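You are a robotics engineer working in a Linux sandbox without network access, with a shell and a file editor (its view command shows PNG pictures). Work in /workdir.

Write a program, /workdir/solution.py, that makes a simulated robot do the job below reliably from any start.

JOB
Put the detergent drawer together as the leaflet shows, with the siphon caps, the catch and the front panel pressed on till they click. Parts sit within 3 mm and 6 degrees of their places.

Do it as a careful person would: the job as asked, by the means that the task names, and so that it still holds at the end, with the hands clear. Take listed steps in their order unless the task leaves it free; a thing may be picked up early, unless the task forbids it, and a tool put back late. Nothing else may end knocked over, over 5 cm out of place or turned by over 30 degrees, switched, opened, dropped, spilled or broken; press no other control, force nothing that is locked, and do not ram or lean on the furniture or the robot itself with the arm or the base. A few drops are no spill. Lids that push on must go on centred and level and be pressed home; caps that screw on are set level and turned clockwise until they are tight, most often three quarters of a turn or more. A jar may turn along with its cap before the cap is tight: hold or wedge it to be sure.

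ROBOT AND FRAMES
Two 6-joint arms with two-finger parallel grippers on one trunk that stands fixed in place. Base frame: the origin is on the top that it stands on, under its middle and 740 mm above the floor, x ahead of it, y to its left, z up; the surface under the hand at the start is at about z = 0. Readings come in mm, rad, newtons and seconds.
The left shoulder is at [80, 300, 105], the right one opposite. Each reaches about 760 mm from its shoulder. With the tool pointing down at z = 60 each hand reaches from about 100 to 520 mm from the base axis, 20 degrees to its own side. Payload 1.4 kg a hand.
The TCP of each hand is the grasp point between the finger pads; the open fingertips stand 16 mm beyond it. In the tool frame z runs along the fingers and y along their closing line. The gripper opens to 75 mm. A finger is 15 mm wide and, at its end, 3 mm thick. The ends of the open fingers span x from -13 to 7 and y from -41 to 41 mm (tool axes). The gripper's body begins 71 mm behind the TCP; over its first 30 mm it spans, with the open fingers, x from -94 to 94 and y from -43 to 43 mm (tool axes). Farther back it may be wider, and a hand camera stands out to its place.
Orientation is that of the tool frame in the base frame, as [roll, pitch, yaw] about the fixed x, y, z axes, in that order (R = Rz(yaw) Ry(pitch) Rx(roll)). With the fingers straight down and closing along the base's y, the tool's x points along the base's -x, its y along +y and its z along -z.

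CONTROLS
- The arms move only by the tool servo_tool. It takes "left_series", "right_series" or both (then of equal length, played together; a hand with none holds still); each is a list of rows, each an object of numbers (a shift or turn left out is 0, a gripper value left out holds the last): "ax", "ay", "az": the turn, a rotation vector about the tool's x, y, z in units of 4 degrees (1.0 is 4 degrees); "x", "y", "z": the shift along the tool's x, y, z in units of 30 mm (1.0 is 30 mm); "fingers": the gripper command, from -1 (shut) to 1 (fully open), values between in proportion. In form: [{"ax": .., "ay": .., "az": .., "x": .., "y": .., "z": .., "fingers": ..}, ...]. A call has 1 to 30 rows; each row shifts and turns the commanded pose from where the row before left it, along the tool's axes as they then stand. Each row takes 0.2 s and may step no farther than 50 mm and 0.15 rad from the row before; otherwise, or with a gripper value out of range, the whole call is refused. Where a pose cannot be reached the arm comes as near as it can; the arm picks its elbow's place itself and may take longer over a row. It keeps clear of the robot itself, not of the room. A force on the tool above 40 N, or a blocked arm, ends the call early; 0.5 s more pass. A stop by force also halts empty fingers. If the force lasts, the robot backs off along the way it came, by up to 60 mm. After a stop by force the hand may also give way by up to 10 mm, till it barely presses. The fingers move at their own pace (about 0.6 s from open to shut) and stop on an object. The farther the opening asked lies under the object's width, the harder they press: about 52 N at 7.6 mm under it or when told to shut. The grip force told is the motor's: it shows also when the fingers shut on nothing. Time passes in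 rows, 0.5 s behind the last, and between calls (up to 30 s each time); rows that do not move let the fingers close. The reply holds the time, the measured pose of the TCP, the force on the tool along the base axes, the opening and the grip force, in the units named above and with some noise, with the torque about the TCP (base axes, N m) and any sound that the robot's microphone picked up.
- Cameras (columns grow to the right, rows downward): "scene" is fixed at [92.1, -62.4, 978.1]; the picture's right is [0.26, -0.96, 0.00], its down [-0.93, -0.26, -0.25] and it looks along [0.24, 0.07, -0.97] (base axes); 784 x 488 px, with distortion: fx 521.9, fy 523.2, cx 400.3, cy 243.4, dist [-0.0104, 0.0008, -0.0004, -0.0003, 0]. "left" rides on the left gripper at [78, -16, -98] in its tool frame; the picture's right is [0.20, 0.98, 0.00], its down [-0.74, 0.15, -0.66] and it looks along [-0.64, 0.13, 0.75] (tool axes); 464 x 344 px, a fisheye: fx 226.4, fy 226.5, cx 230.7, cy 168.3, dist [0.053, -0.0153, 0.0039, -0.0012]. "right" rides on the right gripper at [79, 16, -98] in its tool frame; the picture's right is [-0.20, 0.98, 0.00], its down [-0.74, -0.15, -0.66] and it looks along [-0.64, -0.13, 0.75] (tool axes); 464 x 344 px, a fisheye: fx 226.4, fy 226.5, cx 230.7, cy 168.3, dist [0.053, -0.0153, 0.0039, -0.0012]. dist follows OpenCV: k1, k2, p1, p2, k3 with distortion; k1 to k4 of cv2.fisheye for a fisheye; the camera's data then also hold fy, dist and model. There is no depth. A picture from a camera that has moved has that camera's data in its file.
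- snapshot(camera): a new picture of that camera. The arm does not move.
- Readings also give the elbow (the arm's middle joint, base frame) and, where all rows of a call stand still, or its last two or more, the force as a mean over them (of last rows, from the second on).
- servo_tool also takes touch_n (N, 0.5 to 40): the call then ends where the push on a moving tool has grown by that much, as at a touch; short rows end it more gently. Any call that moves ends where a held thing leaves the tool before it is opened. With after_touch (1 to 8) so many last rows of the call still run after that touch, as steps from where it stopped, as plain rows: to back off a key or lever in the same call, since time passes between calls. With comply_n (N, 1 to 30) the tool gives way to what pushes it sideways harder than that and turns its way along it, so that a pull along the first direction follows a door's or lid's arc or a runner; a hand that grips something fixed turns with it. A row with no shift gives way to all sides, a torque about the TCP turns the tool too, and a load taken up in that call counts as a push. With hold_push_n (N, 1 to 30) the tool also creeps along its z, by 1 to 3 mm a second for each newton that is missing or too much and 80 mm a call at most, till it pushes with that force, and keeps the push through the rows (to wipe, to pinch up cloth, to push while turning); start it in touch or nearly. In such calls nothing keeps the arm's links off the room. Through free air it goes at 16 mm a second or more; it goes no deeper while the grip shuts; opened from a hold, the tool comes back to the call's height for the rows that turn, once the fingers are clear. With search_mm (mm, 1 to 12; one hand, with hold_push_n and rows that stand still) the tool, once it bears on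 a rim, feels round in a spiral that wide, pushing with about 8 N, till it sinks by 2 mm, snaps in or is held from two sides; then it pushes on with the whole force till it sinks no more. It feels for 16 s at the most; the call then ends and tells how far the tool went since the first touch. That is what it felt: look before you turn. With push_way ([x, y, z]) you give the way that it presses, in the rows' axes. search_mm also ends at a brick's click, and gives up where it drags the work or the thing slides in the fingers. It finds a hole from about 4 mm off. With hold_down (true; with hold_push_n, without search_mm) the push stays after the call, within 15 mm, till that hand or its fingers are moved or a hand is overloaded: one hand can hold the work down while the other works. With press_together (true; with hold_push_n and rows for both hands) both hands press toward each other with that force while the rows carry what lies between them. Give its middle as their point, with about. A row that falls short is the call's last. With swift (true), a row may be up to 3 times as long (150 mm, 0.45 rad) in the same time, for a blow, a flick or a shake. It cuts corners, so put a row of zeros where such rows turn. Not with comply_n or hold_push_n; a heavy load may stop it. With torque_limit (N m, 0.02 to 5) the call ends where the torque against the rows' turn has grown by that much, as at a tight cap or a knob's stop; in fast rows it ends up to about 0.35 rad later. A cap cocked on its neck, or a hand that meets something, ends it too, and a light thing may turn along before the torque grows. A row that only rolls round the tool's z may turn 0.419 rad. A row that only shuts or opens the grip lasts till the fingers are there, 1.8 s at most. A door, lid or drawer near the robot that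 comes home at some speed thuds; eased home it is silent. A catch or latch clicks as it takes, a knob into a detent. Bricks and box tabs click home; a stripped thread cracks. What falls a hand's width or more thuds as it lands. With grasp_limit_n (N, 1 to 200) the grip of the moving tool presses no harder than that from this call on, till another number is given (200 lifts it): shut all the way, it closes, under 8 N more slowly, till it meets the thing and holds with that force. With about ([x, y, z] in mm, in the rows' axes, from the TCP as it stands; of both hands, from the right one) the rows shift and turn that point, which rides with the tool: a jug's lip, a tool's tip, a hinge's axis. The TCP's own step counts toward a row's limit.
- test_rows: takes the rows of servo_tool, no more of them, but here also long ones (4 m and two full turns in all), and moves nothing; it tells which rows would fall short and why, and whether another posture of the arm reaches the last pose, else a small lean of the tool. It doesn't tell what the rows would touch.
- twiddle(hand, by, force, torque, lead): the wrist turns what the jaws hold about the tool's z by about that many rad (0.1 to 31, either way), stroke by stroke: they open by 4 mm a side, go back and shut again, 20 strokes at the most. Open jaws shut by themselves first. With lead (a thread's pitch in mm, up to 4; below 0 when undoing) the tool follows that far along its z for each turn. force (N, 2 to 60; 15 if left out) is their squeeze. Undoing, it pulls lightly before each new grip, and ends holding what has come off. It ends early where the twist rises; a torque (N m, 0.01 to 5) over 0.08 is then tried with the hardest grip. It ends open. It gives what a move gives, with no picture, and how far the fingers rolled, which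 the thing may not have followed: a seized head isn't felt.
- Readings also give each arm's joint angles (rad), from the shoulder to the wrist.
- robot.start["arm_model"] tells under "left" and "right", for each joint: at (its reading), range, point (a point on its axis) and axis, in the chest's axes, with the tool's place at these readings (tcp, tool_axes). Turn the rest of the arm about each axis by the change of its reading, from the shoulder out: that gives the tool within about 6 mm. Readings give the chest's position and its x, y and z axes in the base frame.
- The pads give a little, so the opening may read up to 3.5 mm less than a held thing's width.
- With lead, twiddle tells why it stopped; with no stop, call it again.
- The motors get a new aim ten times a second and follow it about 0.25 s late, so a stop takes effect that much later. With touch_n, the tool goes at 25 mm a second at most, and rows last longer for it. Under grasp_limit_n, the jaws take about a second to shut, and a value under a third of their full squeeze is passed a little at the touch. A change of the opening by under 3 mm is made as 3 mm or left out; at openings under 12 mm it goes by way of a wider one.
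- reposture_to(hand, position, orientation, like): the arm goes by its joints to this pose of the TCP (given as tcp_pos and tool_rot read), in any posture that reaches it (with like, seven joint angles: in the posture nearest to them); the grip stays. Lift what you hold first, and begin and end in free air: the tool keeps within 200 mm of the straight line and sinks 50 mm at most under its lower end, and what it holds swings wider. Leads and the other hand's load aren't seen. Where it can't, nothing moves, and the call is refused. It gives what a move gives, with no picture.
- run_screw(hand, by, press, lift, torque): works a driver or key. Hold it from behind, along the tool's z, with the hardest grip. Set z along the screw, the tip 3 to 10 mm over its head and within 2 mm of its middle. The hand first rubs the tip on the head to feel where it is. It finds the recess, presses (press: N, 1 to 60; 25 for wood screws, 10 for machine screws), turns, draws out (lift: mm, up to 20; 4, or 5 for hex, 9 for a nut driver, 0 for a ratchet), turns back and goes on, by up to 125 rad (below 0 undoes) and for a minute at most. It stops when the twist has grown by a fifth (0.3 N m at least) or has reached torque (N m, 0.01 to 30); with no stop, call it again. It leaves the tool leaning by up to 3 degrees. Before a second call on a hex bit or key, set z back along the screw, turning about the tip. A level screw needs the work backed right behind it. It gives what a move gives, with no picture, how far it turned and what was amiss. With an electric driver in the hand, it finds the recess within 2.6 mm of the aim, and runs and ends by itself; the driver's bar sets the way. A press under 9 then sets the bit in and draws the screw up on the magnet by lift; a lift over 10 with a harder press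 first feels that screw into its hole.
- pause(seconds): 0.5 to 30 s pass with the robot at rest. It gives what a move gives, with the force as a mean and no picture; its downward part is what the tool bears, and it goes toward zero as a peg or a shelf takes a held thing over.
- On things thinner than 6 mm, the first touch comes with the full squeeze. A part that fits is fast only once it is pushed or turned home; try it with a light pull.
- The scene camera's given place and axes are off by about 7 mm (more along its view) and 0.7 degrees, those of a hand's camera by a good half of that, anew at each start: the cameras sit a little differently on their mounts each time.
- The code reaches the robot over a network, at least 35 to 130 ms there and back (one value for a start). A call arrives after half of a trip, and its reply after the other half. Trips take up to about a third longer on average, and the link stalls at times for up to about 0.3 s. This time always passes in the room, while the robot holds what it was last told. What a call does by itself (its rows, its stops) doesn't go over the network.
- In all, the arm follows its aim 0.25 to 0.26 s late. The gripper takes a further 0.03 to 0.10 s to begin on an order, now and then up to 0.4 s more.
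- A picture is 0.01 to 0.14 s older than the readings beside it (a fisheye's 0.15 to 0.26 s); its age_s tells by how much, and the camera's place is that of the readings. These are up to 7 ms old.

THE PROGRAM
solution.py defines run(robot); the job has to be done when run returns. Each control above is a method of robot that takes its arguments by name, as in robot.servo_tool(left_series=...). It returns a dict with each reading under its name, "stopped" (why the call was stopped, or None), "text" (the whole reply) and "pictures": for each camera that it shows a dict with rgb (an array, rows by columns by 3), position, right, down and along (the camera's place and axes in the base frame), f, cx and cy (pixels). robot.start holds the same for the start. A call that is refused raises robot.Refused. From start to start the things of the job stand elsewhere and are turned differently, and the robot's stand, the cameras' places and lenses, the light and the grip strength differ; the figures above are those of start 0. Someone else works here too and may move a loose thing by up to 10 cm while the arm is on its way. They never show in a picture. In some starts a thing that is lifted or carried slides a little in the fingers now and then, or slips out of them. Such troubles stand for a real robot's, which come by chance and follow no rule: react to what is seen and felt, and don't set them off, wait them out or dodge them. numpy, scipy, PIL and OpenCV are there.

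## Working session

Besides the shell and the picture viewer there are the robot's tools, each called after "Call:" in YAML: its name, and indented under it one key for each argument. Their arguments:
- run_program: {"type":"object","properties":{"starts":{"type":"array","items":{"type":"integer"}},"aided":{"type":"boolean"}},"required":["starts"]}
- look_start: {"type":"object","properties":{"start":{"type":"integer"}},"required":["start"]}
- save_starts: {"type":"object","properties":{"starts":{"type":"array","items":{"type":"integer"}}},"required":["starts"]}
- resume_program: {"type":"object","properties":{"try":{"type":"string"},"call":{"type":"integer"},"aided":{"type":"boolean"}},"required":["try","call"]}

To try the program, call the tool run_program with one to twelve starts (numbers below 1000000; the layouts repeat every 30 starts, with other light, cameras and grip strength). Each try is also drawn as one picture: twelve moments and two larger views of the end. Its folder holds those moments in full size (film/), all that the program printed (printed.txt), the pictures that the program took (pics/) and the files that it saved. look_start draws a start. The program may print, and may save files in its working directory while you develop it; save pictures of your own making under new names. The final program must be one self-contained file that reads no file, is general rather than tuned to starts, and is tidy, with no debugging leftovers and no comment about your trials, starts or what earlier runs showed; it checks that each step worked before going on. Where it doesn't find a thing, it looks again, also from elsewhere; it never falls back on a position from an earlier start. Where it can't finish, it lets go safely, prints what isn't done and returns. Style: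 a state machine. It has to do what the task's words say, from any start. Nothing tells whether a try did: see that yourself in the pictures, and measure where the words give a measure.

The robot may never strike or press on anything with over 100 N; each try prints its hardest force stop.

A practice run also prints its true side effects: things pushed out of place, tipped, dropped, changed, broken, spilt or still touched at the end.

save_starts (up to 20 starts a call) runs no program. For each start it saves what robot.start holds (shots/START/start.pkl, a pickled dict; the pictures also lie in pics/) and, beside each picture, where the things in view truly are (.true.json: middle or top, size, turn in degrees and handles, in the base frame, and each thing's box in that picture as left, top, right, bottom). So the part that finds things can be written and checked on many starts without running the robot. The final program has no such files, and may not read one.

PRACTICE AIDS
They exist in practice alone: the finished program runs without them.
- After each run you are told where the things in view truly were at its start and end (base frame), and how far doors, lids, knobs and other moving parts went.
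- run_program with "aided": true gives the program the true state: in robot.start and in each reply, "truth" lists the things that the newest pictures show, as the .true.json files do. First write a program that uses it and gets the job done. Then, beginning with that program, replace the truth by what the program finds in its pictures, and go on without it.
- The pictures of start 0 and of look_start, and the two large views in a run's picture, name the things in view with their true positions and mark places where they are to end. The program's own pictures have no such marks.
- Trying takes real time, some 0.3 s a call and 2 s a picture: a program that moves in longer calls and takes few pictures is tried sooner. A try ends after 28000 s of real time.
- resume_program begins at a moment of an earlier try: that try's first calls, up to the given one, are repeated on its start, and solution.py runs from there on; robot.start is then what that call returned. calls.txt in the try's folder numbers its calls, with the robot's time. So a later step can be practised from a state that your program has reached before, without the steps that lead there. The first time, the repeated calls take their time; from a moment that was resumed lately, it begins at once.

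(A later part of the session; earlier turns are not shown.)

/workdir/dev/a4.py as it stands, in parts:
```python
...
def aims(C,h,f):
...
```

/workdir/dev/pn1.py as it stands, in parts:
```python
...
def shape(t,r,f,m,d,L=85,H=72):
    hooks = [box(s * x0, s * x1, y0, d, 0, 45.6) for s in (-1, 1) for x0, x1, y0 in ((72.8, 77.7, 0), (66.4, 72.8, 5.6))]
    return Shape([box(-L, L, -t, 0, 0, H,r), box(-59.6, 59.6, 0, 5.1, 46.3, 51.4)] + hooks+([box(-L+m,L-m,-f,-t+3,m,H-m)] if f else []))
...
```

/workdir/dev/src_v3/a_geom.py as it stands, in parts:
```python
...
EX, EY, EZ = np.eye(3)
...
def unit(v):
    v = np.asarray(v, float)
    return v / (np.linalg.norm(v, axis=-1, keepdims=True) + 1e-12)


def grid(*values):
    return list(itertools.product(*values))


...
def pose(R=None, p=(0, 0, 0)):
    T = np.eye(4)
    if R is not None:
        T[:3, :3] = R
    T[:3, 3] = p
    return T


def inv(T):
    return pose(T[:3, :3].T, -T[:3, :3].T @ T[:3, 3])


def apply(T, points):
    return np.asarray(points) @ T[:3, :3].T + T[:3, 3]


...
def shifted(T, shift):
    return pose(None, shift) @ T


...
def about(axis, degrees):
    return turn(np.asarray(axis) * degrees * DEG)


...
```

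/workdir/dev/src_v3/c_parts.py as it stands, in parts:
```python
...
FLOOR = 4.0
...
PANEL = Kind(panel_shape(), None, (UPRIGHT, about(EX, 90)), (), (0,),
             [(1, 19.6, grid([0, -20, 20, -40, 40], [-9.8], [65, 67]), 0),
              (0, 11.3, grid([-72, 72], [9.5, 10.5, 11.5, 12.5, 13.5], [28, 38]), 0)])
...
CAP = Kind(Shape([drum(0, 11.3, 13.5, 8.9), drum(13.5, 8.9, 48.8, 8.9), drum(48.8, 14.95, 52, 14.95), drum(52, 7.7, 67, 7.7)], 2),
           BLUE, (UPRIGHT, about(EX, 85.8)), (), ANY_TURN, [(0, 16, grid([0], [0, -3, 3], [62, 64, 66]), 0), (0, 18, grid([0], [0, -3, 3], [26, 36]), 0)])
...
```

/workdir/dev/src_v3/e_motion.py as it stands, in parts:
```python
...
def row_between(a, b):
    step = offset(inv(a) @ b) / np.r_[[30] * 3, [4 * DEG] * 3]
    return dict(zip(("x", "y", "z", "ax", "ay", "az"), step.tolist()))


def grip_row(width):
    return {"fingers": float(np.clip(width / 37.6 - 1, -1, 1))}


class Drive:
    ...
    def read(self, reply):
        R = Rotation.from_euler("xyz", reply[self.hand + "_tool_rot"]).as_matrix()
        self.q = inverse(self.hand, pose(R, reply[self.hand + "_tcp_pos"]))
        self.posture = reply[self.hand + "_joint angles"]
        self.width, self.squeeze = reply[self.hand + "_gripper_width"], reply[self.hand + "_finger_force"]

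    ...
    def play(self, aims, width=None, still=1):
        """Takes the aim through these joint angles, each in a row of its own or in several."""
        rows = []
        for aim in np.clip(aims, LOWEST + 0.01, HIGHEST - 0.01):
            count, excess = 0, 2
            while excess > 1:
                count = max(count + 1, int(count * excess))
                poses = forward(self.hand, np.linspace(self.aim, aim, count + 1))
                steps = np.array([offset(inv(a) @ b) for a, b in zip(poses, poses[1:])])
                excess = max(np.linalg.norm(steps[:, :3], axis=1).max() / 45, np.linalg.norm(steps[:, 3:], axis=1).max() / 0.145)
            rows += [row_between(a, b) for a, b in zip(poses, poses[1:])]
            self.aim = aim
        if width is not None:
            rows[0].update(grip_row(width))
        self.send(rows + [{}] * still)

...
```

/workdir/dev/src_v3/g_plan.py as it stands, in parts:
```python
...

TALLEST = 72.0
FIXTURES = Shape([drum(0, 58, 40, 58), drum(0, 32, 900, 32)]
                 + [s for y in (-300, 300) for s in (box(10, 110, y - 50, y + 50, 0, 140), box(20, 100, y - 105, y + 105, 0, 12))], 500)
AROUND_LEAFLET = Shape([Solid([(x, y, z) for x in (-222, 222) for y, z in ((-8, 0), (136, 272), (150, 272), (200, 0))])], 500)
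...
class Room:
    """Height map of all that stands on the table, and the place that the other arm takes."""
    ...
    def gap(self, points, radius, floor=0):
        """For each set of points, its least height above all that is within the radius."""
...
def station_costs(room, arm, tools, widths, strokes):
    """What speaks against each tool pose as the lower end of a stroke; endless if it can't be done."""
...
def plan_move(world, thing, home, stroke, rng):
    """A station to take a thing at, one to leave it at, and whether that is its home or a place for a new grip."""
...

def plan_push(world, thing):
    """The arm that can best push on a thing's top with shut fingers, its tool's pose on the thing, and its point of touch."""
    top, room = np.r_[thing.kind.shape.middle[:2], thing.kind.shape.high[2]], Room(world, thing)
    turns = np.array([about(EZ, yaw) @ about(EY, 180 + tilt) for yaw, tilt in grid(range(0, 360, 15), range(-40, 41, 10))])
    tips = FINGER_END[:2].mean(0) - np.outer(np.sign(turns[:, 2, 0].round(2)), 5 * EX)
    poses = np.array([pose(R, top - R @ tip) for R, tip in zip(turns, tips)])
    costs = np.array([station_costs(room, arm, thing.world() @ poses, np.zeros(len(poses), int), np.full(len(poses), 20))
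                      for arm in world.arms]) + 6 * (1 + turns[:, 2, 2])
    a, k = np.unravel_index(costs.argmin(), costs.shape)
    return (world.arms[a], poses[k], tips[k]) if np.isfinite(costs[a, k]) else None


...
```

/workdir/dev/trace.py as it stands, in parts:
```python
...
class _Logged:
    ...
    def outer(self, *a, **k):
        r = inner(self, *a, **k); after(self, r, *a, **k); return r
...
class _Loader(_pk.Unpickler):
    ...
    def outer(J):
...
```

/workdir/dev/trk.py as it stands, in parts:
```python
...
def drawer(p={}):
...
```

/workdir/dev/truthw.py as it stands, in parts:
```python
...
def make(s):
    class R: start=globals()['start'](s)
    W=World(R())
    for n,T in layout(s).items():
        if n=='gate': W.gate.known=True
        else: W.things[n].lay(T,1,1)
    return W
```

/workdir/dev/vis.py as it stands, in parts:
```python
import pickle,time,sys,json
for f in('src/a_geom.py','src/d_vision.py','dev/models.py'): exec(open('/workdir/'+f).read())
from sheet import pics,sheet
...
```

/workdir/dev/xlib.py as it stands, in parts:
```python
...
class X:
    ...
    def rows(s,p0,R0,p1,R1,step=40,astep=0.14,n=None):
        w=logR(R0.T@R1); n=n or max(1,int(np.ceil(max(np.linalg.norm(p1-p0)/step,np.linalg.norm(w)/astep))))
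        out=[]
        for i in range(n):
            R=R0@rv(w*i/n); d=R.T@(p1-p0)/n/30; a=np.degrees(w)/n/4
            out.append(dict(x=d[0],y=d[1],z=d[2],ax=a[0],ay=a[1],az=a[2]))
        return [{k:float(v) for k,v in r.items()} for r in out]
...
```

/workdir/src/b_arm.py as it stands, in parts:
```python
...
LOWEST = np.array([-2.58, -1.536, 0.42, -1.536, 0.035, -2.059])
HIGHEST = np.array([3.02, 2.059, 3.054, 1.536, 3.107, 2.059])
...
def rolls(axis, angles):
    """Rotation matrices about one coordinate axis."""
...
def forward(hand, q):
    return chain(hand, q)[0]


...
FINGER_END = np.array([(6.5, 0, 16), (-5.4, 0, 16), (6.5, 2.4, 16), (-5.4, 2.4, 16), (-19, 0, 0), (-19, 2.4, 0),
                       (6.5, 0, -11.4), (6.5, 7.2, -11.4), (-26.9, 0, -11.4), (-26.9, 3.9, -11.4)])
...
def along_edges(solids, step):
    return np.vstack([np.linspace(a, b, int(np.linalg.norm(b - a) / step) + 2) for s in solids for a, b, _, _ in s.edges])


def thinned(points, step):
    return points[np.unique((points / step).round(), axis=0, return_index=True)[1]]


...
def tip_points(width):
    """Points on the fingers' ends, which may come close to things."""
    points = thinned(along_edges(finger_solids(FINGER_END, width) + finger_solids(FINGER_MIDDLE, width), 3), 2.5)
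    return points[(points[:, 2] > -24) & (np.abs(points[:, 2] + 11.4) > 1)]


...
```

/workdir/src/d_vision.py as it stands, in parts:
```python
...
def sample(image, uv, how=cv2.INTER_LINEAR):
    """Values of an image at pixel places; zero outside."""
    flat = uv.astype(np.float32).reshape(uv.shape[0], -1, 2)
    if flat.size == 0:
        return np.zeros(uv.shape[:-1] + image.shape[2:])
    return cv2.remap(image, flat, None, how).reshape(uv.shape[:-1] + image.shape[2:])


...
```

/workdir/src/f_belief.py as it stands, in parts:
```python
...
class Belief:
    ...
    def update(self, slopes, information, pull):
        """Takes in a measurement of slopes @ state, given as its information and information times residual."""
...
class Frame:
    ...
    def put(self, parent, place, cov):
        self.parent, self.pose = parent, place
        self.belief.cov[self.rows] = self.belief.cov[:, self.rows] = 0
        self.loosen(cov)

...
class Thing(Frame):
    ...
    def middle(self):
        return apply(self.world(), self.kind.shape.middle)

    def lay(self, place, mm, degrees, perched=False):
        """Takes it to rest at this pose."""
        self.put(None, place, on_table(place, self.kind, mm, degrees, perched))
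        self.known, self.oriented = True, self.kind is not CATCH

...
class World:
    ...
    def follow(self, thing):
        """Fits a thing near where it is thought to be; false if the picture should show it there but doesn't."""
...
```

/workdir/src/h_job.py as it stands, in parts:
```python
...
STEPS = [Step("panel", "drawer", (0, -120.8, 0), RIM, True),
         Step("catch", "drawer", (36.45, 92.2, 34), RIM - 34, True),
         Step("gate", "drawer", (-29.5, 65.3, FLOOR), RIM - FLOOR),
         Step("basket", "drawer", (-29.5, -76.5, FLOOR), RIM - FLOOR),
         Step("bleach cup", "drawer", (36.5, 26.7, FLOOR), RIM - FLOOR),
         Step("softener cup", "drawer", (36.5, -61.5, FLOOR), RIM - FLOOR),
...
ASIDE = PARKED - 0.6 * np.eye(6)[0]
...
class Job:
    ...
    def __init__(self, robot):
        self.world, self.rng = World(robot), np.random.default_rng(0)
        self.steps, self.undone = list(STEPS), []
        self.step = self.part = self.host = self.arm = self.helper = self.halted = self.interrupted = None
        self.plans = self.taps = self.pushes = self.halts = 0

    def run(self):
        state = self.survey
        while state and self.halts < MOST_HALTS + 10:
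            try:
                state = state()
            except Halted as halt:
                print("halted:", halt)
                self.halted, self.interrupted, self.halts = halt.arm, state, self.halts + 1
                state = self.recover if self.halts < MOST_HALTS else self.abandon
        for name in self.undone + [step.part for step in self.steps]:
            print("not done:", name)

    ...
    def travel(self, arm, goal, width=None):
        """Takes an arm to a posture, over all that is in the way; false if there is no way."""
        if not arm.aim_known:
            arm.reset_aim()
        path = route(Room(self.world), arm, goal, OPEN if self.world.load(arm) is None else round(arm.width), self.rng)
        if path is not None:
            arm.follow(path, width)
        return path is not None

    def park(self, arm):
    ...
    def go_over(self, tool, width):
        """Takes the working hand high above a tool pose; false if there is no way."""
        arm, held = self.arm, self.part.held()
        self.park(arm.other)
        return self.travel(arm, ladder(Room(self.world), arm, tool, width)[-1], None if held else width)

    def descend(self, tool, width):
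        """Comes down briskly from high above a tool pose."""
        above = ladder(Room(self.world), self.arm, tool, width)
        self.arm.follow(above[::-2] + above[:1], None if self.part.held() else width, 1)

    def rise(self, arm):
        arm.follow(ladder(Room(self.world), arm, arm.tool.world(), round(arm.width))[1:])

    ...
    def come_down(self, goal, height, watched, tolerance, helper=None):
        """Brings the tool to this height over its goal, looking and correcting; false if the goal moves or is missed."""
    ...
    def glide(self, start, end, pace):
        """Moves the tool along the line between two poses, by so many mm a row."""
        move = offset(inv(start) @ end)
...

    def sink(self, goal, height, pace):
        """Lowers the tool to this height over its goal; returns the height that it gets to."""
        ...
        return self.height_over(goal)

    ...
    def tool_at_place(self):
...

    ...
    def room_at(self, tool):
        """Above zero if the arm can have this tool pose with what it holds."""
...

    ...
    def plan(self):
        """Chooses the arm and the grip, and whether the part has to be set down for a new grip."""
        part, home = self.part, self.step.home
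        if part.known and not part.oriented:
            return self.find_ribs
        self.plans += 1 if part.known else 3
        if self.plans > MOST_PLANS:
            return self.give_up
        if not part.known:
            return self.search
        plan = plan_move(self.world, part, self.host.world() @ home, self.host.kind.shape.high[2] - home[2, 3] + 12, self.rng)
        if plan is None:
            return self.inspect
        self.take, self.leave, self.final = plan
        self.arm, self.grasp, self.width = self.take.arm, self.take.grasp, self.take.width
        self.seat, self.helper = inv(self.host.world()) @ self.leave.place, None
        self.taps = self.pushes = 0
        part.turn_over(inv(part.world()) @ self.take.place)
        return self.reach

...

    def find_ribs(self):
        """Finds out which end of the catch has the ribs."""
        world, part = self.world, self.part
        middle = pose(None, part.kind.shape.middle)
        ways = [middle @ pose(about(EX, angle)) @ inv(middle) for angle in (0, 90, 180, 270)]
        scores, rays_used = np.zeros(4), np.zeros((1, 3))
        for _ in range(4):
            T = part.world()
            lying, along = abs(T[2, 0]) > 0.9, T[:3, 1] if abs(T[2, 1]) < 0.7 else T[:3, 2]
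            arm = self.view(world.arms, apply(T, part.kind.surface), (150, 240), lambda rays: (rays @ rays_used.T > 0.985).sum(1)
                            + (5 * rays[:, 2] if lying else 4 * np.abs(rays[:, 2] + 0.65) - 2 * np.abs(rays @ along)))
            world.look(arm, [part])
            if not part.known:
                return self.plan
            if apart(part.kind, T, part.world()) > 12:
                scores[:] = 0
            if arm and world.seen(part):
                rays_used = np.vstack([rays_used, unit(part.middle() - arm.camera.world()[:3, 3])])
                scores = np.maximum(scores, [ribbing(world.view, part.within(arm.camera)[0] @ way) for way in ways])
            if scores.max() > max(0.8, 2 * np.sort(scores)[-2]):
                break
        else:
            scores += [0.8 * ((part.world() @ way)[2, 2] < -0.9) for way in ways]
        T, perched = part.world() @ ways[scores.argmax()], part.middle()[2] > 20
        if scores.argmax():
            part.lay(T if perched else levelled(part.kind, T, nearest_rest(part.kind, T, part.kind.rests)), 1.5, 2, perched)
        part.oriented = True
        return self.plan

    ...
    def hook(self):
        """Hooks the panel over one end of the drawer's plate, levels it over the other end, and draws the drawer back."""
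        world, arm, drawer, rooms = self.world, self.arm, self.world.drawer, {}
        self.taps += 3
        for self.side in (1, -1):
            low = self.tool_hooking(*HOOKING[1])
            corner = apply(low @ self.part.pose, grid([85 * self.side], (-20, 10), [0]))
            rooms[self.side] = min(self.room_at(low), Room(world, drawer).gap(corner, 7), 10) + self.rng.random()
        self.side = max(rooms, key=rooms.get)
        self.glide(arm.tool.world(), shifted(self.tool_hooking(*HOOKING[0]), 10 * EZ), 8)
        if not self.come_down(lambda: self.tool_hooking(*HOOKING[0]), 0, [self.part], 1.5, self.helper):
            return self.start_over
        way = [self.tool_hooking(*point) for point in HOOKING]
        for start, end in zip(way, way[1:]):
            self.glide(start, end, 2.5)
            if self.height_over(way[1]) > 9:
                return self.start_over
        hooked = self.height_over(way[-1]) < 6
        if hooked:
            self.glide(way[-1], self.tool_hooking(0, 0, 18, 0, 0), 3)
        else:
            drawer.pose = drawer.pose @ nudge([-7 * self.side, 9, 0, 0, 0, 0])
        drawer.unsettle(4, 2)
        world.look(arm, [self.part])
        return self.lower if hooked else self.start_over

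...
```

```bash
cd /workdir; cp -r src dev/src_v4; python3 - <<'E'
import re
def sub(f,a,b):
    s=open('src/'+f).read(); assert s.count(a)==1,(f,a,s.count(a)); open('src/'+f,'w').write(s.replace(a,b))
sub('d_vision.py','''    flat = uv.astype(np.float32).reshape(uv.shape[0], -1, 2)
    if flat.size == 0:
        return np.zeros(uv.shape[:-1] + image.shape[2:])
    return cv2.remap(image, flat, None, how).reshape(uv.shape[:-1] + image.shape[2:])
''','''    shape = uv.shape[:-1] + image.shape[2:]
    if uv.size == 0:
        return np.zeros(shape)
    return cv2.remap(image, uv.astype(np.float32).reshape(len(uv), -1, 2), None, how).reshape(shape)
''')
sub('e_motion.py','''        rows = []
        for aim in np.clip(aims, LOWEST + 0.01, HIGHEST - 0.01):
            count, excess = 0, 2
            while excess > 1:
                count = max(count + 1, int(count * excess))
                poses = forward(self.hand, np.linspace(self.aim, aim, count + 1))
''','''        rows, aims = [], np.clip(aims, LOWEST + 0.01, HIGHEST - 0.01)
        for before, aim in zip([self.aim, *aims], aims):
            count, excess = int(np.abs(aim - before).max() / 0.13), 1.01
            while excess > 1:
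                count = max(count + 1, int(count * excess))
                poses = forward(self.hand, np.linspace(before, aim, count + 1))
''')
sub('e_motion.py','''            rows += [row_between(a, b) for a, b in zip(poses, poses[1:])]
            self.aim = aim
        if width is not None:
            rows[0].update(grip_row(width))
''','''            rows += [row_between(a, b) for a, b in zip(poses, poses[1:])]
        if width is not None:
            rows[0].update(grip_row(width))
        self.aim = aims[-1]
''')
sub('h_job.py','''            arm.follow(path, width)
        return path is not None
''','''            arm.follow(path, width, 6)
        return path is not None
''')
sub('h_job.py','''            except Halted as halt:
                print("halted:", halt)
                self.halted, self.interrupted, self.halts = halt.arm, state, self.halts + 1
''','''            except Exception as trouble:
                print("halted:", trouble)
                self.halted = trouble.arm if isinstance(trouble, Halted) else self.arm or self.world.arms[0]
                self.interrupted, self.halts = state, self.halts + 1
''')
sub('h_job.py','''        if plan is None:
            return self.inspect
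        self.take,''','''        if plan is None:
            return self.inspect if part.parent or self.plans % 2 else self.sweep
        self.take,''')
sub('h_job.py','''    def find_ribs(self):''','''    def sweep(self):
        """Rakes a part that is too hemmed in for a grip out into the open."""
        world, part = self.world, self.part
        plan = plan_sweep(world, part, self.rng)
        if plan is None:
            return self.inspect
        self.arm, self.grasp, way = plan
        goal = self.tool_at_part
        if self.go_over(goal(), 0):
            self.descend(shifted(goal(), (SWEEP_STROKE + 6) * EZ), 0)
            if self.come_down(goal, SWEEP_STROKE, [part], 2) and self.sink(goal(), 0, 5) < 5:
                self.glide(goal(), shifted(goal(), way), 4)
                part.lay(shifted(part.world(), SWEEP * unit(way)), 8, 15, part.perched())
                part.handled = True
            self.rise(self.arm)
        return self.inspect

    def find_ribs(self):''')
sub('h_job.py','''        T, perched = part.world() @ ways[scores.argmax()], part.middle()[2] > 20
''','''        T, perched = part.world() @ ways[scores.argmax()], part.perched()
''')
sub('f_belief.py','''    def lay(self, place,''','''    def perched(self):
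        return apply(self.world(), self.kind.surface)[:, 2].min() > 3

    def lay(self, place,''')
sub('g_plan.py','''def plan_push(world, thing):
    """The arm that can best push on a thing's top with shut fingers, its tool's pose on the thing, and its point of touch."""
    top, room = np.r_[thing.kind.shape.middle[:2], thing.kind.shape.high[2]], Room(world, thing)
    turns = np.array([about(EZ, yaw) @ about(EY, 180 + tilt) for yaw, tilt in grid(range(0, 360, 15), range(-40, 41, 10))])
    tips = FINGER_END[:2].mean(0) - np.outer(np.sign(turns[:, 2, 0].round(2)), 5 * EX)
    poses = np.array([pose(R, top - R @ tip) for R, tip in zip(turns, tips)])
    costs = np.array([station_costs(room, arm, thing.world() @ poses, np.zeros(len(poses), int), np.full(len(poses), 20))
                      for arm in world.arms]) + 6 * (1 + turns[:, 2, 2])
    a, k = np.unravel_index(costs.argmin(), costs.shape)
    return (world.arms[a], poses[k], tips[k]) if np.isfinite(costs[a, k]) else None
''','''def pointing_down():
    """Tool poses in which the lowest point of the shut fingers lies at the origin."""
    turns = [about(EZ, yaw) @ about(EY, 180 + tilt) for yaw, tilt in grid(range(0, 360, 15), range(-40, 41, 10))]
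    return np.array([pose(R, R @ (5 * np.sign(R[2, 0].round(2)) * EX - FINGER_END[:2].mean(0))) for R in turns])


def shut_costs(room, tools, stroke):
    """For each arm, what speaks against bringing its shut fingers down to each tool pose."""
    return np.array([station_costs(room, arm, tools, np.full(len(tools), -4), np.full(len(tools), stroke)) for arm in room.world.arms])


def plan_push(world, thing):
    """The arm that can best push on a thing's top with shut fingers, its tool's pose on the thing, and its point of touch."""
    top = np.r_[thing.kind.shape.middle[:2], thing.kind.shape.high[2]]
    poses = shifted(pointing_down(), top)
    costs = shut_costs(Room(world, thing), thing.world() @ poses, 20) + 6 * (1 + poses[:, 2, 2])
    a, k = np.unravel_index(costs.argmin(), costs.shape)
    return (world.arms[a], poses[k], apply(inv(poses[k]), top)) if np.isfinite(costs[a, k]) else None


def plan_sweep(world, thing, rng):
    """The arm that can best rake a thing into the open with shut fingers, its tool's first pose beside it, and its way."""
    count, crowded, cleared = 6000, Room(world), Room(world, thing)
    points = apply(thing.world(), thing.kind.surface)
    ways, run_ups = rolls(2, rng.uniform(0, 2 * np.pi, count))[..., 0], rng.uniform(12, 50, (count, 1))
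    touches = (rng.choice(points, count) + thing.middle()) / 2
    touches[:, 2] = points[:, 2].min() + min(np.ptp(points[:, 2]) / 2, 9)
    starts, moved = touches - run_ups * ways, points + SWEEP * ways[:, None]
    crowding = sum((cleared.gap(moved[:, :, None] * [1, 1, 0], radius) < -FLOOR).mean(1) for radius in (7, 16, 24, 40))
    free = (crowded.gap(starts[:, None], 6) > 0) & (cleared.gap(moved, 0) > -3)
    i = np.flatnonzero(free)[np.argsort(crowding[free])[:250].repeat(12)]
    tools, ways = rng.choice(pointing_down(), len(i)), ways[i] * (run_ups[i] + SWEEP)
    tools[:, :3, 3] += starts[i]
    costs = shut_costs(crowded, tools, SWEEP_STROKE) + 8 * crowding[i]
    for share in (0.33, 0.67, 1):
        along = tools.copy()
        along[:, :3, 3] += share * ways
        costs += shut_costs(cleared, along, 20) / 3
    if not np.isfinite(costs).any():
        return None
    a, k = np.unravel_index(costs.argmin(), costs.shape)
    return world.arms[a], inv(thing.world()) @ tools[k], ways[k]
''')
sub('g_plan.py','''TALLEST = 72.0
''','''TALLEST = 72.0
SWEEP, SWEEP_STROKE = 30.0, 60.0
''')
sub('h_job.py','''        self.taps += 3
        for self.side''','''        self.taps += 3
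        self.berth = drawer.world() if self.berth is None else self.berth
        for self.side''')
sub('h_job.py','''        if hooked:
            self.glide(way[-1]''','''        if hooked:
            drawer.pose = self.berth if self.room_at(shifted(self.berth @ inv(drawer.pose) @ way[-1], -20 * EZ)) > 0 else drawer.pose
            self.glide(way[-1]''')
sub('h_job.py','''self.helper = self.halted = self.interrupted = None''','''self.helper = self.halted = self.interrupted = self.berth = None''')
E
cat dev/trace.py; cat dev/guard.py; cat dev/truthw.py
```

```text
# ---- development only: tracing
import pickle as _pk, time as _tm, os as _os
_os.makedirs('ov', exist_ok=True)
_LOG = open('log.pkl', 'wb'); _FULL = open('trace.txt', 'w'); _N = [0, 0.0, _tm.process_time()]
np.set_printoptions(linewidth=200, suppress=True, precision=2)
def say(*a, loud=False):
    line = '[%d %.0fs] ' % (_N[0], _N[1]) + ' '.join(str(x) for x in a); _FULL.write(line + '\n'); _FULL.flush()
    if loud: print(line)
def six(v): return np.r_[v[:3], v[3:] / DEG].round(2)
class _Logged:
    def __init__(s, robot): s._r = robot; s.start, s.Refused = robot.start, robot.Refused; _pk.dump(('start', {}, robot.start), _LOG)
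    def __getattr__(s, name):
        def call(**k):
            r = getattr(s._r, name)(**k); _N[0] += 1; _N[1] = r.get('time_s', _N[1]); _pk.dump((name, k, r), _LOG); _LOG.flush()
            if name == 'snapshot': _truth[:] = r.get('truth', [])
            else:
                extra = [l for l in r['text'].splitlines() if not l.startswith(('time_s', 'left', 'right', 'chest'))]
                h = k.get('hand') or ('left' if 'left_series' in k else 'right')
                say('   ', name[:5], h[0], len(k.get(h + '_series', [])), 'rows', r[h + '_tcp_pos'], 'F', r[h + '_contact_force'], 'w', r[h + '_gripper_width'], r[h + '_finger_force'], r['stopped'] or '', *extra)
            return r
        return call
def _overlay(W, z=2):
    v = W.view; im = cv2.resize(v.rgb[:, :, ::-1], None, fx=z, fy=z, interpolation=cv2.INTER_CUBIC); back = inv(W.camera.world())
    for t in W.known():
        if W.seen(t) or t in _tried:
            try: o = Outline(v, t.kind.shape, t.kind.colour, back @ t.world(), t.world()[2, :3], [(a, back @ b, c) for a, b, c in W.screens(t, t.world())])
            except Exception: continue
            for u in o.uv: cv2.circle(im, tuple(int(a) for a in ((u + .5) * z - .5) * 16), 10, (0, 255, 0) if W.seen(t) else (0, 0, 255), -1, cv2.LINE_AA, 4)
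    im = im[::-1, ::-1].copy() if v.fisheye else im
    cv2.putText(im, '%d' % _N[0], (5, 25), 0, 0.9, (0, 255, 255), 2); return im
_tried, _notes, _truth, _DONE = [], [], [], []
def _wrap(cls, name, after):
    inner = getattr(cls, name)
    def outer(self, *a, **k):
        r = inner(self, *a, **k); after(self, r, *a, **k); return r
    outer.__name__ = name; setattr(cls, name, outer)
_NAMES = {'drawer':'detergent drawer','leaflet':'detergent drawer leaflet','panel':'drawer front panel','basket':'tablet basket','catch':'release catch','gate':'liquid gate','first cap':'siphon cap','second cap':'siphon cap'}
def _versus(t):
    c = [x for x in _truth if x['name'] == _NAMES.get(t.name, t.name)]
    if not c or t.kind is LEAFLET: return ''
    m = t.middle(); x = min(c, key=lambda x: np.linalg.norm(m - x['centre'])); T = t.world()
    return '%s(%.0f %.0f %.0f t%.0f/%.0f y%.0f/%.0f)' % (t.name.split()[0], *(m - x['centre']), np.arccos(np.clip(T[2, 2], -1, 1)) / DEG, x['tilt'], np.arctan2(T[1, 0], T[0, 0]) / DEG, x['yaw'])
def _dump(W):
    names = {id(t): n for n, t in W.things.items()}; names.update({id(a.tool): a.hand for a in W.arms})
    return dict(guise=(W.guise.pose, names.get(id(W.guise.parent))), cov=W.belief.cov.copy(), overhead=W.overhead.pose, arms=[(a.q, a.errors.copy(), a.width, a.tool.pose, a.camera.pose) for a in W.arms],
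                things={n: ({k: v for k, v in vars(t).items() if k not in ('belief', 'parent', 'kind')}, names.get(id(t.parent))) for n, t in W.things.items()}, looks=W.looks)
_look0 = World.look
def _look1(W, arm=None, only=None):
    _pk.dump(('belief', dict(arm=arm and arm.hand, only=only and [t.name for t in only], n=_N[0] + 1), _dump(W)), _LOG); return _look0(W, arm, only)
World.look = _look1
def _looked(W, r, arm=None, only=None):
    say('  look', arm.hand if arm else 'scene', ' '.join(_notes), ' '.join('%s:MISS(%.2f)' % (t.name, t.score) for t in set(_tried) if not W.seen(t)), '| unknown:', *[t.name for t in W.things.values() if not t.known])
    if _truth: say('    vs truth', *[_versus(t) for t in W.things.values() if W.seen(t) or t in _tried])
    if OVERLAYS and hasattr(W, "view") and W.looks: cv2.imwrite('ov/%04d.jpg' % _N[0], _overlay(W))
    del _tried[:], _notes[:]
OVERLAYS = globals().get('OVERLAYS', False)
_wrap(World, 'look', _looked)
_wrap(World, 'follow', lambda W, r, t: r or _tried.append(t))
_wrap(World, 'fuse', lambda W, r, s, f, c, sh, su: _notes.append('%s:%.2f/%.0f%%/x%.0f%s' % (getattr(f.parent if f is W.guise else f, 'name', 'fingers').split()[0], s.score, 100 * s.seen, W.surprise, '' if r else '!REJ')))
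def _off(J, r, goal):
    T = J.arm.tool.world(); pt = apply(J.part.pose, [0, 0, 0]) if J.part.held() else PAD
    sl = J.part.within(J.host)[1] if J.part.held() else J.arm.tool.within(J.part)[1]
    say('  off %.2f' % r, (apply(T, pt) - apply(goal, pt)).round(2), (turn_of(T[:3, :3] @ goal[:3, :3].T) / DEG).round(2), 'sd', six(np.sqrt(np.diag(sl @ J.world.belief.cov @ sl.T))), 'lead', (J.arm.lead * 1000).round(), 'inhand', six(offset(J.part.pose @ J.grasp)) if J.part.held() else '')
_wrap(Job, 'beside', _off)
def _seat(J): return ('vs seat', six(offset(inv(J.place()) @ J.part.world()))) if J.part.held() else ()
_wrap(Job, 'sink', lambda J, r, g, h, p: say('  sink to %.1f got %.1f' % (h, r)))
_wrap(Job, 'glide', lambda J, r, a, b, p: say('  glide short by', (apply(b, PAD) - apply(J.arm.tool.world(), PAD)).round(1), *_seat(J)))
_rib0 = ribbing
def ribbing(view, T):
    r = _rib0(view, T); say('  ribbing %.2f' % r); return r
_wrap(Job, 'travel', lambda J, r, arm, *a: r or say('  NO ROUTE', arm.hand, loud=True))
_KINDS = {n: v for n, v in list(globals().items()) if isinstance(v, Kind)}
class _Saver(_pk.Pickler):
    def persistent_id(s, o):
        if isinstance(o, _Logged): return 'robot'
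        if isinstance(o, View): return 'none'
        if isinstance(o, Kind): return next(n for n, v in _KINDS.items() if v is o)
        if isinstance(o, Step): return 'step:' + o.part
        if isinstance(o, type) and globals().get(o.__name__) is o: return o.__name__
class _Loader(_pk.Unpickler):
    def persistent_load(s, n): return s.robot if n == 'robot' else None if n == 'none' else next(x for x in _ALL if x.part == n[5:]) if n.startswith('step:') else globals()[n]
def load_job(path, robot):
    l = _Loader(open(path, 'rb')); l.robot = robot; return l.load()
_ALL = globals().get('_ALL', STEPS)
_os.makedirs('jobs', exist_ok=True)
def _state(name):
    inner = getattr(Job, name)
    def outer(J):
        _Saver(open('jobs/%d_%s.pkl' % (_N[0], name), 'wb')).dump(J)
        say(name, J.part.name if J.part else '', 'cpu %.0f' % (_tm.process_time() - _N[2]), loud=name in ('recover', 'inspect', 'give_up', 'finish', 'lose', 'put_away', 'lower_here', 'push', 'abandon') or name == 'search' and J.part)
        r = inner(J)
        if name == 'plan' and r.__name__ == 'reach':
            tl = lambda st: '%+d' % round(np.degrees(np.arccos(-(st.place @ st.grasp)[2, 2])) * np.sign((st.place @ st.grasp)[2, 0] + 1e-9))
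            say('plan', J.part.name, J.arm.hand, 'w', J.take.width, 'pad', apply(J.take.grasp, PAD).round(), tl(J.take), tl(J.leave), J.part.middle().round(), 'final' if J.final else J.leave.place[:3, 3].round())
        if name == 'watch' and not J.helper: say('  nohelper')
        if name == 'accept': _DONE.append('%s:%d/%d' % (J.part.name.split()[0], J.plans, J.taps))
        if name == 'check': say('checked', J.part.name, 'taps', J.taps, six(offset(inv(J.seat) @ J.part.pose)), 'sd', six(np.sqrt(np.diag(J.world.belief.cov)[J.part.rows])), 'click' * J.arm.clicked, r.__name__, loud=r.__name__ in ('plan', 'lose'))
        return r
    outer.__name__ = name; setattr(Job, name, outer)
for _n, _f in list(vars(Job).items()):
    if callable(_f) and _f.__code__.co_argcount == 1 and _n not in ('run', 'holds', 'place', 'tool_at_place', 'tool_at_part', 'can_leave', 'misfit', 'drop_into_seat') and _f.__name__ == _n and _f.__code__.co_name != 'outer' and _f.__code__.co_firstlineno >= Job.survey.__code__.co_firstlineno * (Job.survey.__code__.co_name != 'outer'): _state(_n)
_plain_run = run
_JOB = []
_wrap(Job, '__init__', lambda J, r, robot: _JOB.append(J))
def run(robot):
    try: _run(robot)
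    finally: say('plans/taps', *_DONE, loud=True)
    _JOB[0].world.look()
def _run(robot):
    if 'RESUME' not in globals(): return _plain_run(_Logged(robot))
    folder, n, state = RESUME; _N[0] = n
    J = load_job('/workdir/runs/%s/jobs/%d_%s.pkl' % (folder, n, state), _Logged(robot))
    _JOB.append(J); J.survey = globals().get('resumed', lambda J: lambda: getattr(J, state))(J); J.run()


# ---- development only: watchdog
import faulthandler as _fh, time as _time, sys as _sys
_inner_run = run
class _Guarded:
    def __init__(s, robot, limit):
        s._r, s._end = robot, _time.time() + limit
        s.start, s.Refused = robot.start, robot.Refused
    def __getattr__(s, name):
        def call(**k):
            if _time.time() > s._end: raise SystemExit('watchdog: whole run too long')
            _fh.dump_traceback_later(400, exit=True, file=_sys.__stderr__)
            r = getattr(s._r, name)(**k)
            _fh.dump_traceback_later(150, exit=True, file=_sys.__stderr__)
            return r
        return call
def run(robot):
    _fh.dump_traceback_later(150, exit=True, file=_sys.__stderr__)
    try: _inner_run(_Guarded(robot, globals().get('LIMIT', 600)))
    finally: _fh.cancel_dump_traceback_later()
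"a World filled from the true poses of a layout"
from lib import *
from cam import truth,start
def true_pose(kind,x):
    if kind is LEAFLET: R=about(EZ,x['yaw']); return pose(R,np.r_[x['centre'][:2],0]-R@[0,96,0])
    if kind is GATE: R=about(EZ,x['yaw']); return pose(R,np.r_[x['centre'][:2],6])
    rest=kind.rests[1 if x['tilt']>45 else 0]
    return pose(about(EZ,x['yaw']),np.r_[x['centre'][:2],0])@rest
def layout(s):
    TR=truth(s); out={}
    for n,kind in {"drawer": DRAWER, "leaflet": LEAFLET, "panel": PANEL, "softener cup": SOFTENER, "bleach cup": BLEACH,"basket": BASKET, "catch": CATCH, "gate": GATE, "first cap": CAP, "second cap": CAP}.items():
        c=[x for x in TR if x['name']==NAMES.get(n,n)]
        if n=='second cap': c=c[1:]
        if c: out[n]=true_pose(kind,c[0])
    if 'gate' in out: out['stand']=shifted(out['gate'],[0,0,-6])
    return out
def make(s):
    class R: start=globals()['start'](s)
    W=World(R())
    for n,T in layout(s).items():
        if n=='gate': W.gate.known=True
        else: W.things[n].lay(T,1,1)
    return W
```

```bash
cd /workdir; python3 - <<'E'
def sub(f,a,b):
    s=open('src/'+f).read(); assert s.count(a)==1,(f,a,s.count(a)); open('src/'+f,'w').write(s.replace(a,b))
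sub('h_job.py','''            drawer.pose = self.berth if self.room_at(shifted(self.berth @ inv(drawer.pose) @ way[-1], -20 * EZ)) > 0 else drawer.pose
''','''            if self.room_at(self.berth @ inv(drawer.pose) @ self.tool_at_place()) > 0:
                drawer.pose = self.berth
''')
E
cat dev/lib.py | head -30
cat > dev/hem.py <<'E'
"parts rolled against obstacles: is there a grip, is there a sweep, is there a grip after it"
from truthw import *
rng=np.random.default_rng(int(sys.argv[1])); ims=[]
for trial in range(int(sys.argv[2])):
    n=rng.integers(30); W=make(n); k=rng.choice([0,1,1,2,3,4,5,6,6,6,7]); st=STEPS[k]
    for a in W.arms: a.q=ASIDE.copy()
    for s in STEPS[:k]: W.things[s.part].put(W.things[s.host],s.home,0); W.things[s.part].fitted=True
    t=W.things[st.part]; host=W.things[st.host]; kind=t.kind; room=Room(W,t); p0=t.middle()*[1,1,0]
    rest=kind.rests[-1] if kind in(CAP,PANEL) else kind.rests[rng.integers(len(kind.rests))]
    dense=thinned(along_edges(kind.shape.solids,4),3)
    for _ in range(200):
        T=pose(about(EZ,rng.uniform(0,360)),p0+rng.normal(size=3)*[15,15,0])@rest; way=about(EZ,rng.uniform(0,360))[:,0]
        if room.gap(apply(T,dense),0)<-1: continue
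        d=next((d for d in range(130) if room.gap(apply(shifted(T,d*way),dense),0)<-1),None)
        if d: T=shifted(T,(d-1)*way); break
    else: continue
    t.lay(T,1,1); t.handled=True; home=host.world()@st.home; stroke=host.kind.shape.high[2]-st.home[2,3]+12
    t0=time.time(); ok=plan_move(W,t,home,stroke,rng) is not None; out=[n,t.name,t.middle().round(),'up %.1f'%T[2,2],'grip' if ok else 'NONE','%.1fs'%(time.time()-t0)]
    if not ok:
        t0=time.time(); s=plan_sweep(W,t,rng); out+=['sweep' if s else 'NOSWEEP','%.1fs'%(time.time()-t0)]
        c=(t.middle()[:2]-Room.CORNER).astype(int); H=Room(W).heights[c[0]-100:c[0]+100,c[1]-100:c[1]+100]
        im=cv2.resize(np.dstack([np.where(H>0,np.clip(H*2+70,0,255),0).astype(np.uint8)]*3),None,fx=2,fy=2)
        if s:
            G=T@s[1]; px=lambda p:tuple(((p[:2]-t.middle()[:2]+100)*2).astype(int)[::-1].tolist())
            for p in apply(G,tip_points(0)): cv2.circle(im,px(p),1,(0,200,0))
            a=apply(G,FINGER_END[:2].mean(0)); cv2.arrowedLine(im,px(a),px(a+s[2]),(0,0,255),2)
            t.lay(shifted(T,SWEEP*unit(s[2])),1,1); out.append('then grip' if plan_move(W,t,home,stroke,rng) else 'then NONE')
        ims.append(im)
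    print(*out,flush=True)
while len(ims)%4: ims.append(ims[0]*0)
cv2.imwrite('/workdir/view/hem%s.png'%sys.argv[1],np.vstack([np.hstack(ims[i:i+4]) for i in range(0,len(ims),4)]))
E
cd dev; (timeout 550 python3 hem.py 1 40 > /tmp/h1 2>&1 & timeout 550 python3 hem.py 2 40 > /tmp/h2 2>&1; wait); cat /tmp/h1 /tmp/h2 | sort -k2,2
```

```text
import pickle,time,sys,json,glob,os
for f in sorted(glob.glob('/workdir/src/*.py')): exec(compile(open(f).read(),f,'exec'))
np.set_printoptions(linewidth=200,suppress=True,precision=2)
from sheet import sheet
def overlay(W,z=2):
    v=W.view; im=cv2.resize(v.rgb[:,:,::-1],None,fx=z,fy=z,interpolation=cv2.INTER_CUBIC)
    for t in W.known():
        T=t.within(W.camera)[0]
        try: o=Outline(v,t.kind.shape,t.kind.colour,T,t.world()[2,:3],[(a,inv(W.camera.world())@b,c) for a,b,c in W.screens(t,t.world())])
        except Exception as e: continue
        for u in o.uv: cv2.circle(im,tuple(int(a) for a in((u+.5)*z-.5)*16),10,(0,255,0) if W.seen(t) else (0,0,255),-1,cv2.LINE_AA,4)
    return im[::-1,::-1].copy() if v.fisheye else im
NAMES={'drawer':'detergent drawer','leaflet':'detergent drawer leaflet','panel':'drawer front panel','basket':'tablet basket','catch':'release catch','gate':'liquid gate','first cap':'siphon cap','second cap':'siphon cap'}
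def versus(W,truth):
    out=[]
    for n,t in W.things.items():
        c=[x for x in truth if x['name']==NAMES.get(n,n)]
        if not t.known: out.append(n+':?'); continue
        if not c: continue
        m=t.middle(); x=min(c,key=lambda x:np.linalg.norm(m-x['centre'])); tilt=np.degrees(np.arccos(np.clip(t.world()[2,2],-1,1)))
        out.append(f"{n}:{np.linalg.norm((m-x['centre'])[:2]):.0f}"+('' if abs(tilt-x['tilt'])<10 else ' TILT')+f"({t.score:.2f}{'*' if W.seen(t) else ''})")
    return ' '.join(out)
10 basket [472. 140.  28.] up 1.0 grip 0.2s
13 basket [54. 77. 23.] up 0.0 grip 1.2s
15 basket [398. 249.  23.] up 0.0 grip 1.5s
20 basket [490. 307.  28.] up -1.0 grip 2.6s
21 basket [483.  33.  23.] up 0.0 grip 1.6s
22 basket [269. 349.  25.] up 0.0 grip 1.7s
22 basket [327. 327.  28.] up -1.0 grip 2.3s
0 bleach cup [439.   2.  30.] up 0.0 NONE 1.4s sweep 0.5s then grip
1 bleach cup [452. 102.  30.] up 0.0 grip 1.4s
12 bleach cup [559.   6.  28.] up 1.0 grip 0.1s
14 bleach cup [561. 245.  28.] up -1.0 grip 3.4s
14 bleach cup [566. 250.  30.] up 0.0 grip 1.5s
22 bleach cup [245. 204.  30.] up 0.0 NONE 2.5s sweep 0.6s then grip
25 bleach cup [371.  88.  28.] up 1.0 grip 0.2s
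27 bleach cup [487.  90.  30.] up 0.0 grip 1.5s
7 bleach cup [562. 277.  28.] up -1.0 grip 2.4s
11 catch [ 416. -254.   15.] up 0.0 grip 1.2s
19 catch [320. -45.  15.] up 0.0 grip 1.3s
25 catch [396. -96.  14.] up 1.0 grip 0.6s
28 catch [442. -46.  15.] up 0.0 NONE 1.2s NOSWEEP 0.4s
29 catch [414. -91.  14.] up 1.0 grip 0.1s
3 catch [457.  -5.  14.] up -1.0 grip 2.1s
6 catch [487. -17.  15.] up 0.0 NONE 1.7s sweep 0.3s then grip
7 catch [ 372. -160.   15.] up 0.0 NONE 1.4s sweep 0.5s then grip
0 first cap [ 287. -269.   14.] up 0.1 grip 2.9s
1 first cap [ 354. -268.   14.] up 0.1 grip 3.5s
10 first cap [ 134. -236.   14.] up 0.1 NONE 2.6s NOSWEEP 0.5s
11 first cap [ 358. -347.   14.] up 0.1 NONE 2.4s sweep 0.8s then grip
12 first cap [371. -37.  14.] up 0.1 grip 3.9s
16 first cap [320. -62.  14.] up 0.1 grip 3.9s
17 first cap [ 105. -174.   14.] up 0.1 grip 3.4s
19 first cap [  98. -166.   14.] up 0.1 grip 3.2s
2 first cap [  95. -172.   14.] up 0.1 grip 3.4s
20 first cap [ 352. -201.   14.] up 0.1 grip 2.9s
20 first cap [230. -77.  14.] up 0.1 grip 3.1s
21 first cap [ 278. -109.   14.] up 0.1 grip 3.1s
21 first cap [ 365. -239.   14.] up 0.1 grip 3.4s
22 first cap [353. -76.  14.] up 0.1 grip 3.3s
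23 first cap [ 138. -290.   14.] up 0.1 NONE 2.2s NOSWEEP 0.4s
26 first cap [ 289. -183.   14.] up 0.1 grip 3.9s
27 first cap [ 335. -244.   14.] up 0.1 grip 2.8s
28 first cap [259.  -6.  14.] up 0.1 grip 3.4s
5 first cap [ 229. -130.   14.] up 0.1 grip 3.4s
7 first cap [343.  15.  14.] up 0.1 grip 3.9s
8 first cap [ 219. -396.   14.] up 0.1 grip 3.0s
8 first cap [ 338. -584.   14.] up 0.1 grip 2.6s
12 panel [185. 375.  15.] up 0.0 grip 0.9s
21 panel [174. 281.  15.] up 0.0 grip 0.9s
21 panel [266. 151.  15.] up 0.0 grip 2.0s
3 panel [282. 189.  14.] up 0.0 grip 2.1s
5 panel [265. 262.  15.] up 0.0 grip 0.9s
6 panel [302. 452.  15.] up 0.0 grip 0.8s
1 second cap [513. -69.  14.] up 0.1 grip 2.6s
10 second cap [ 401. -235.   14.] up 0.1 grip 3.7s
17 second cap [ 387. -181.   14.] up 0.1 grip 3.5s
18 second cap [ 461. -143.   14.] up 0.1 grip 3.8s
22 second cap [ 429. -185.   14.] up 0.1 grip 3.1s
25 second cap [496. -80.  14.] up 0.1 grip 2.9s
29 second cap [ 499. -178.   14.] up 0.1 grip 2.8s
6 second cap [576. 134.  14.] up 0.1 grip 3.3s
0 softener cup [  73. -164.   28.] up -1.0 grip 2.5s
25 softener cup [ 139. -273.   38.] up 0.0 NONE 1.4s NOSWEEP 0.4s
26 softener cup [ 322. -138.   38.] up 0.0 grip 1.6s
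28 softener cup [ 143. -200.   28.] up -1.0 grip 2.1s
29 softener cup [ 139. -339.   38.] up 0.0 NONE 1.5s sweep 0.4s then NONE
8 softener cup [ 127. -408.   28.] up -1.0 grip 2.5s
```

```bash
cd /workdir; python3 -c "
import cv2,numpy as np
cv2.imwrite('view/a.png',np.vstack([cv2.imread('view/hem1.png'),cv2.imread('view/hem2.png')]))"; grep NONE /tmp/h1 /tmp/h2
```

```text
/tmp/h1:23 first cap [ 138. -290.   14.] up 0.1 NONE 2.2s NOSWEEP 0.4s
/tmp/h1:6 catch [487. -17.  15.] up 0.0 NONE 1.7s sweep 0.3s then grip
/tmp/h1:10 first cap [ 134. -236.   14.] up 0.1 NONE 2.6s NOSWEEP 0.5s
/tmp/h1:28 catch [442. -46.  15.] up 0.0 NONE 1.2s NOSWEEP 0.4s
/tmp/h1:7 catch [ 372. -160.   15.] up 0.0 NONE 1.4s sweep 0.5s then grip
/tmp/h2:11 first cap [ 358. -347.   14.] up 0.1 NONE 2.4s sweep 0.8s then grip
/tmp/h2:29 softener cup [ 139. -339.   38.] up 0.0 NONE 1.5s sweep 0.4s then NONE
/tmp/h2:22 bleach cup [245. 204.  30.] up 0.0 NONE 2.5s sweep 0.6s then grip
/tmp/h2:0 bleach cup [439.   2.  30.] up 0.0 NONE 1.4s sweep 0.5s then grip
/tmp/h2:25 softener cup [ 139. -273.   38.] up 0.0 NONE 1.4s NOSWEEP 0.4s
```

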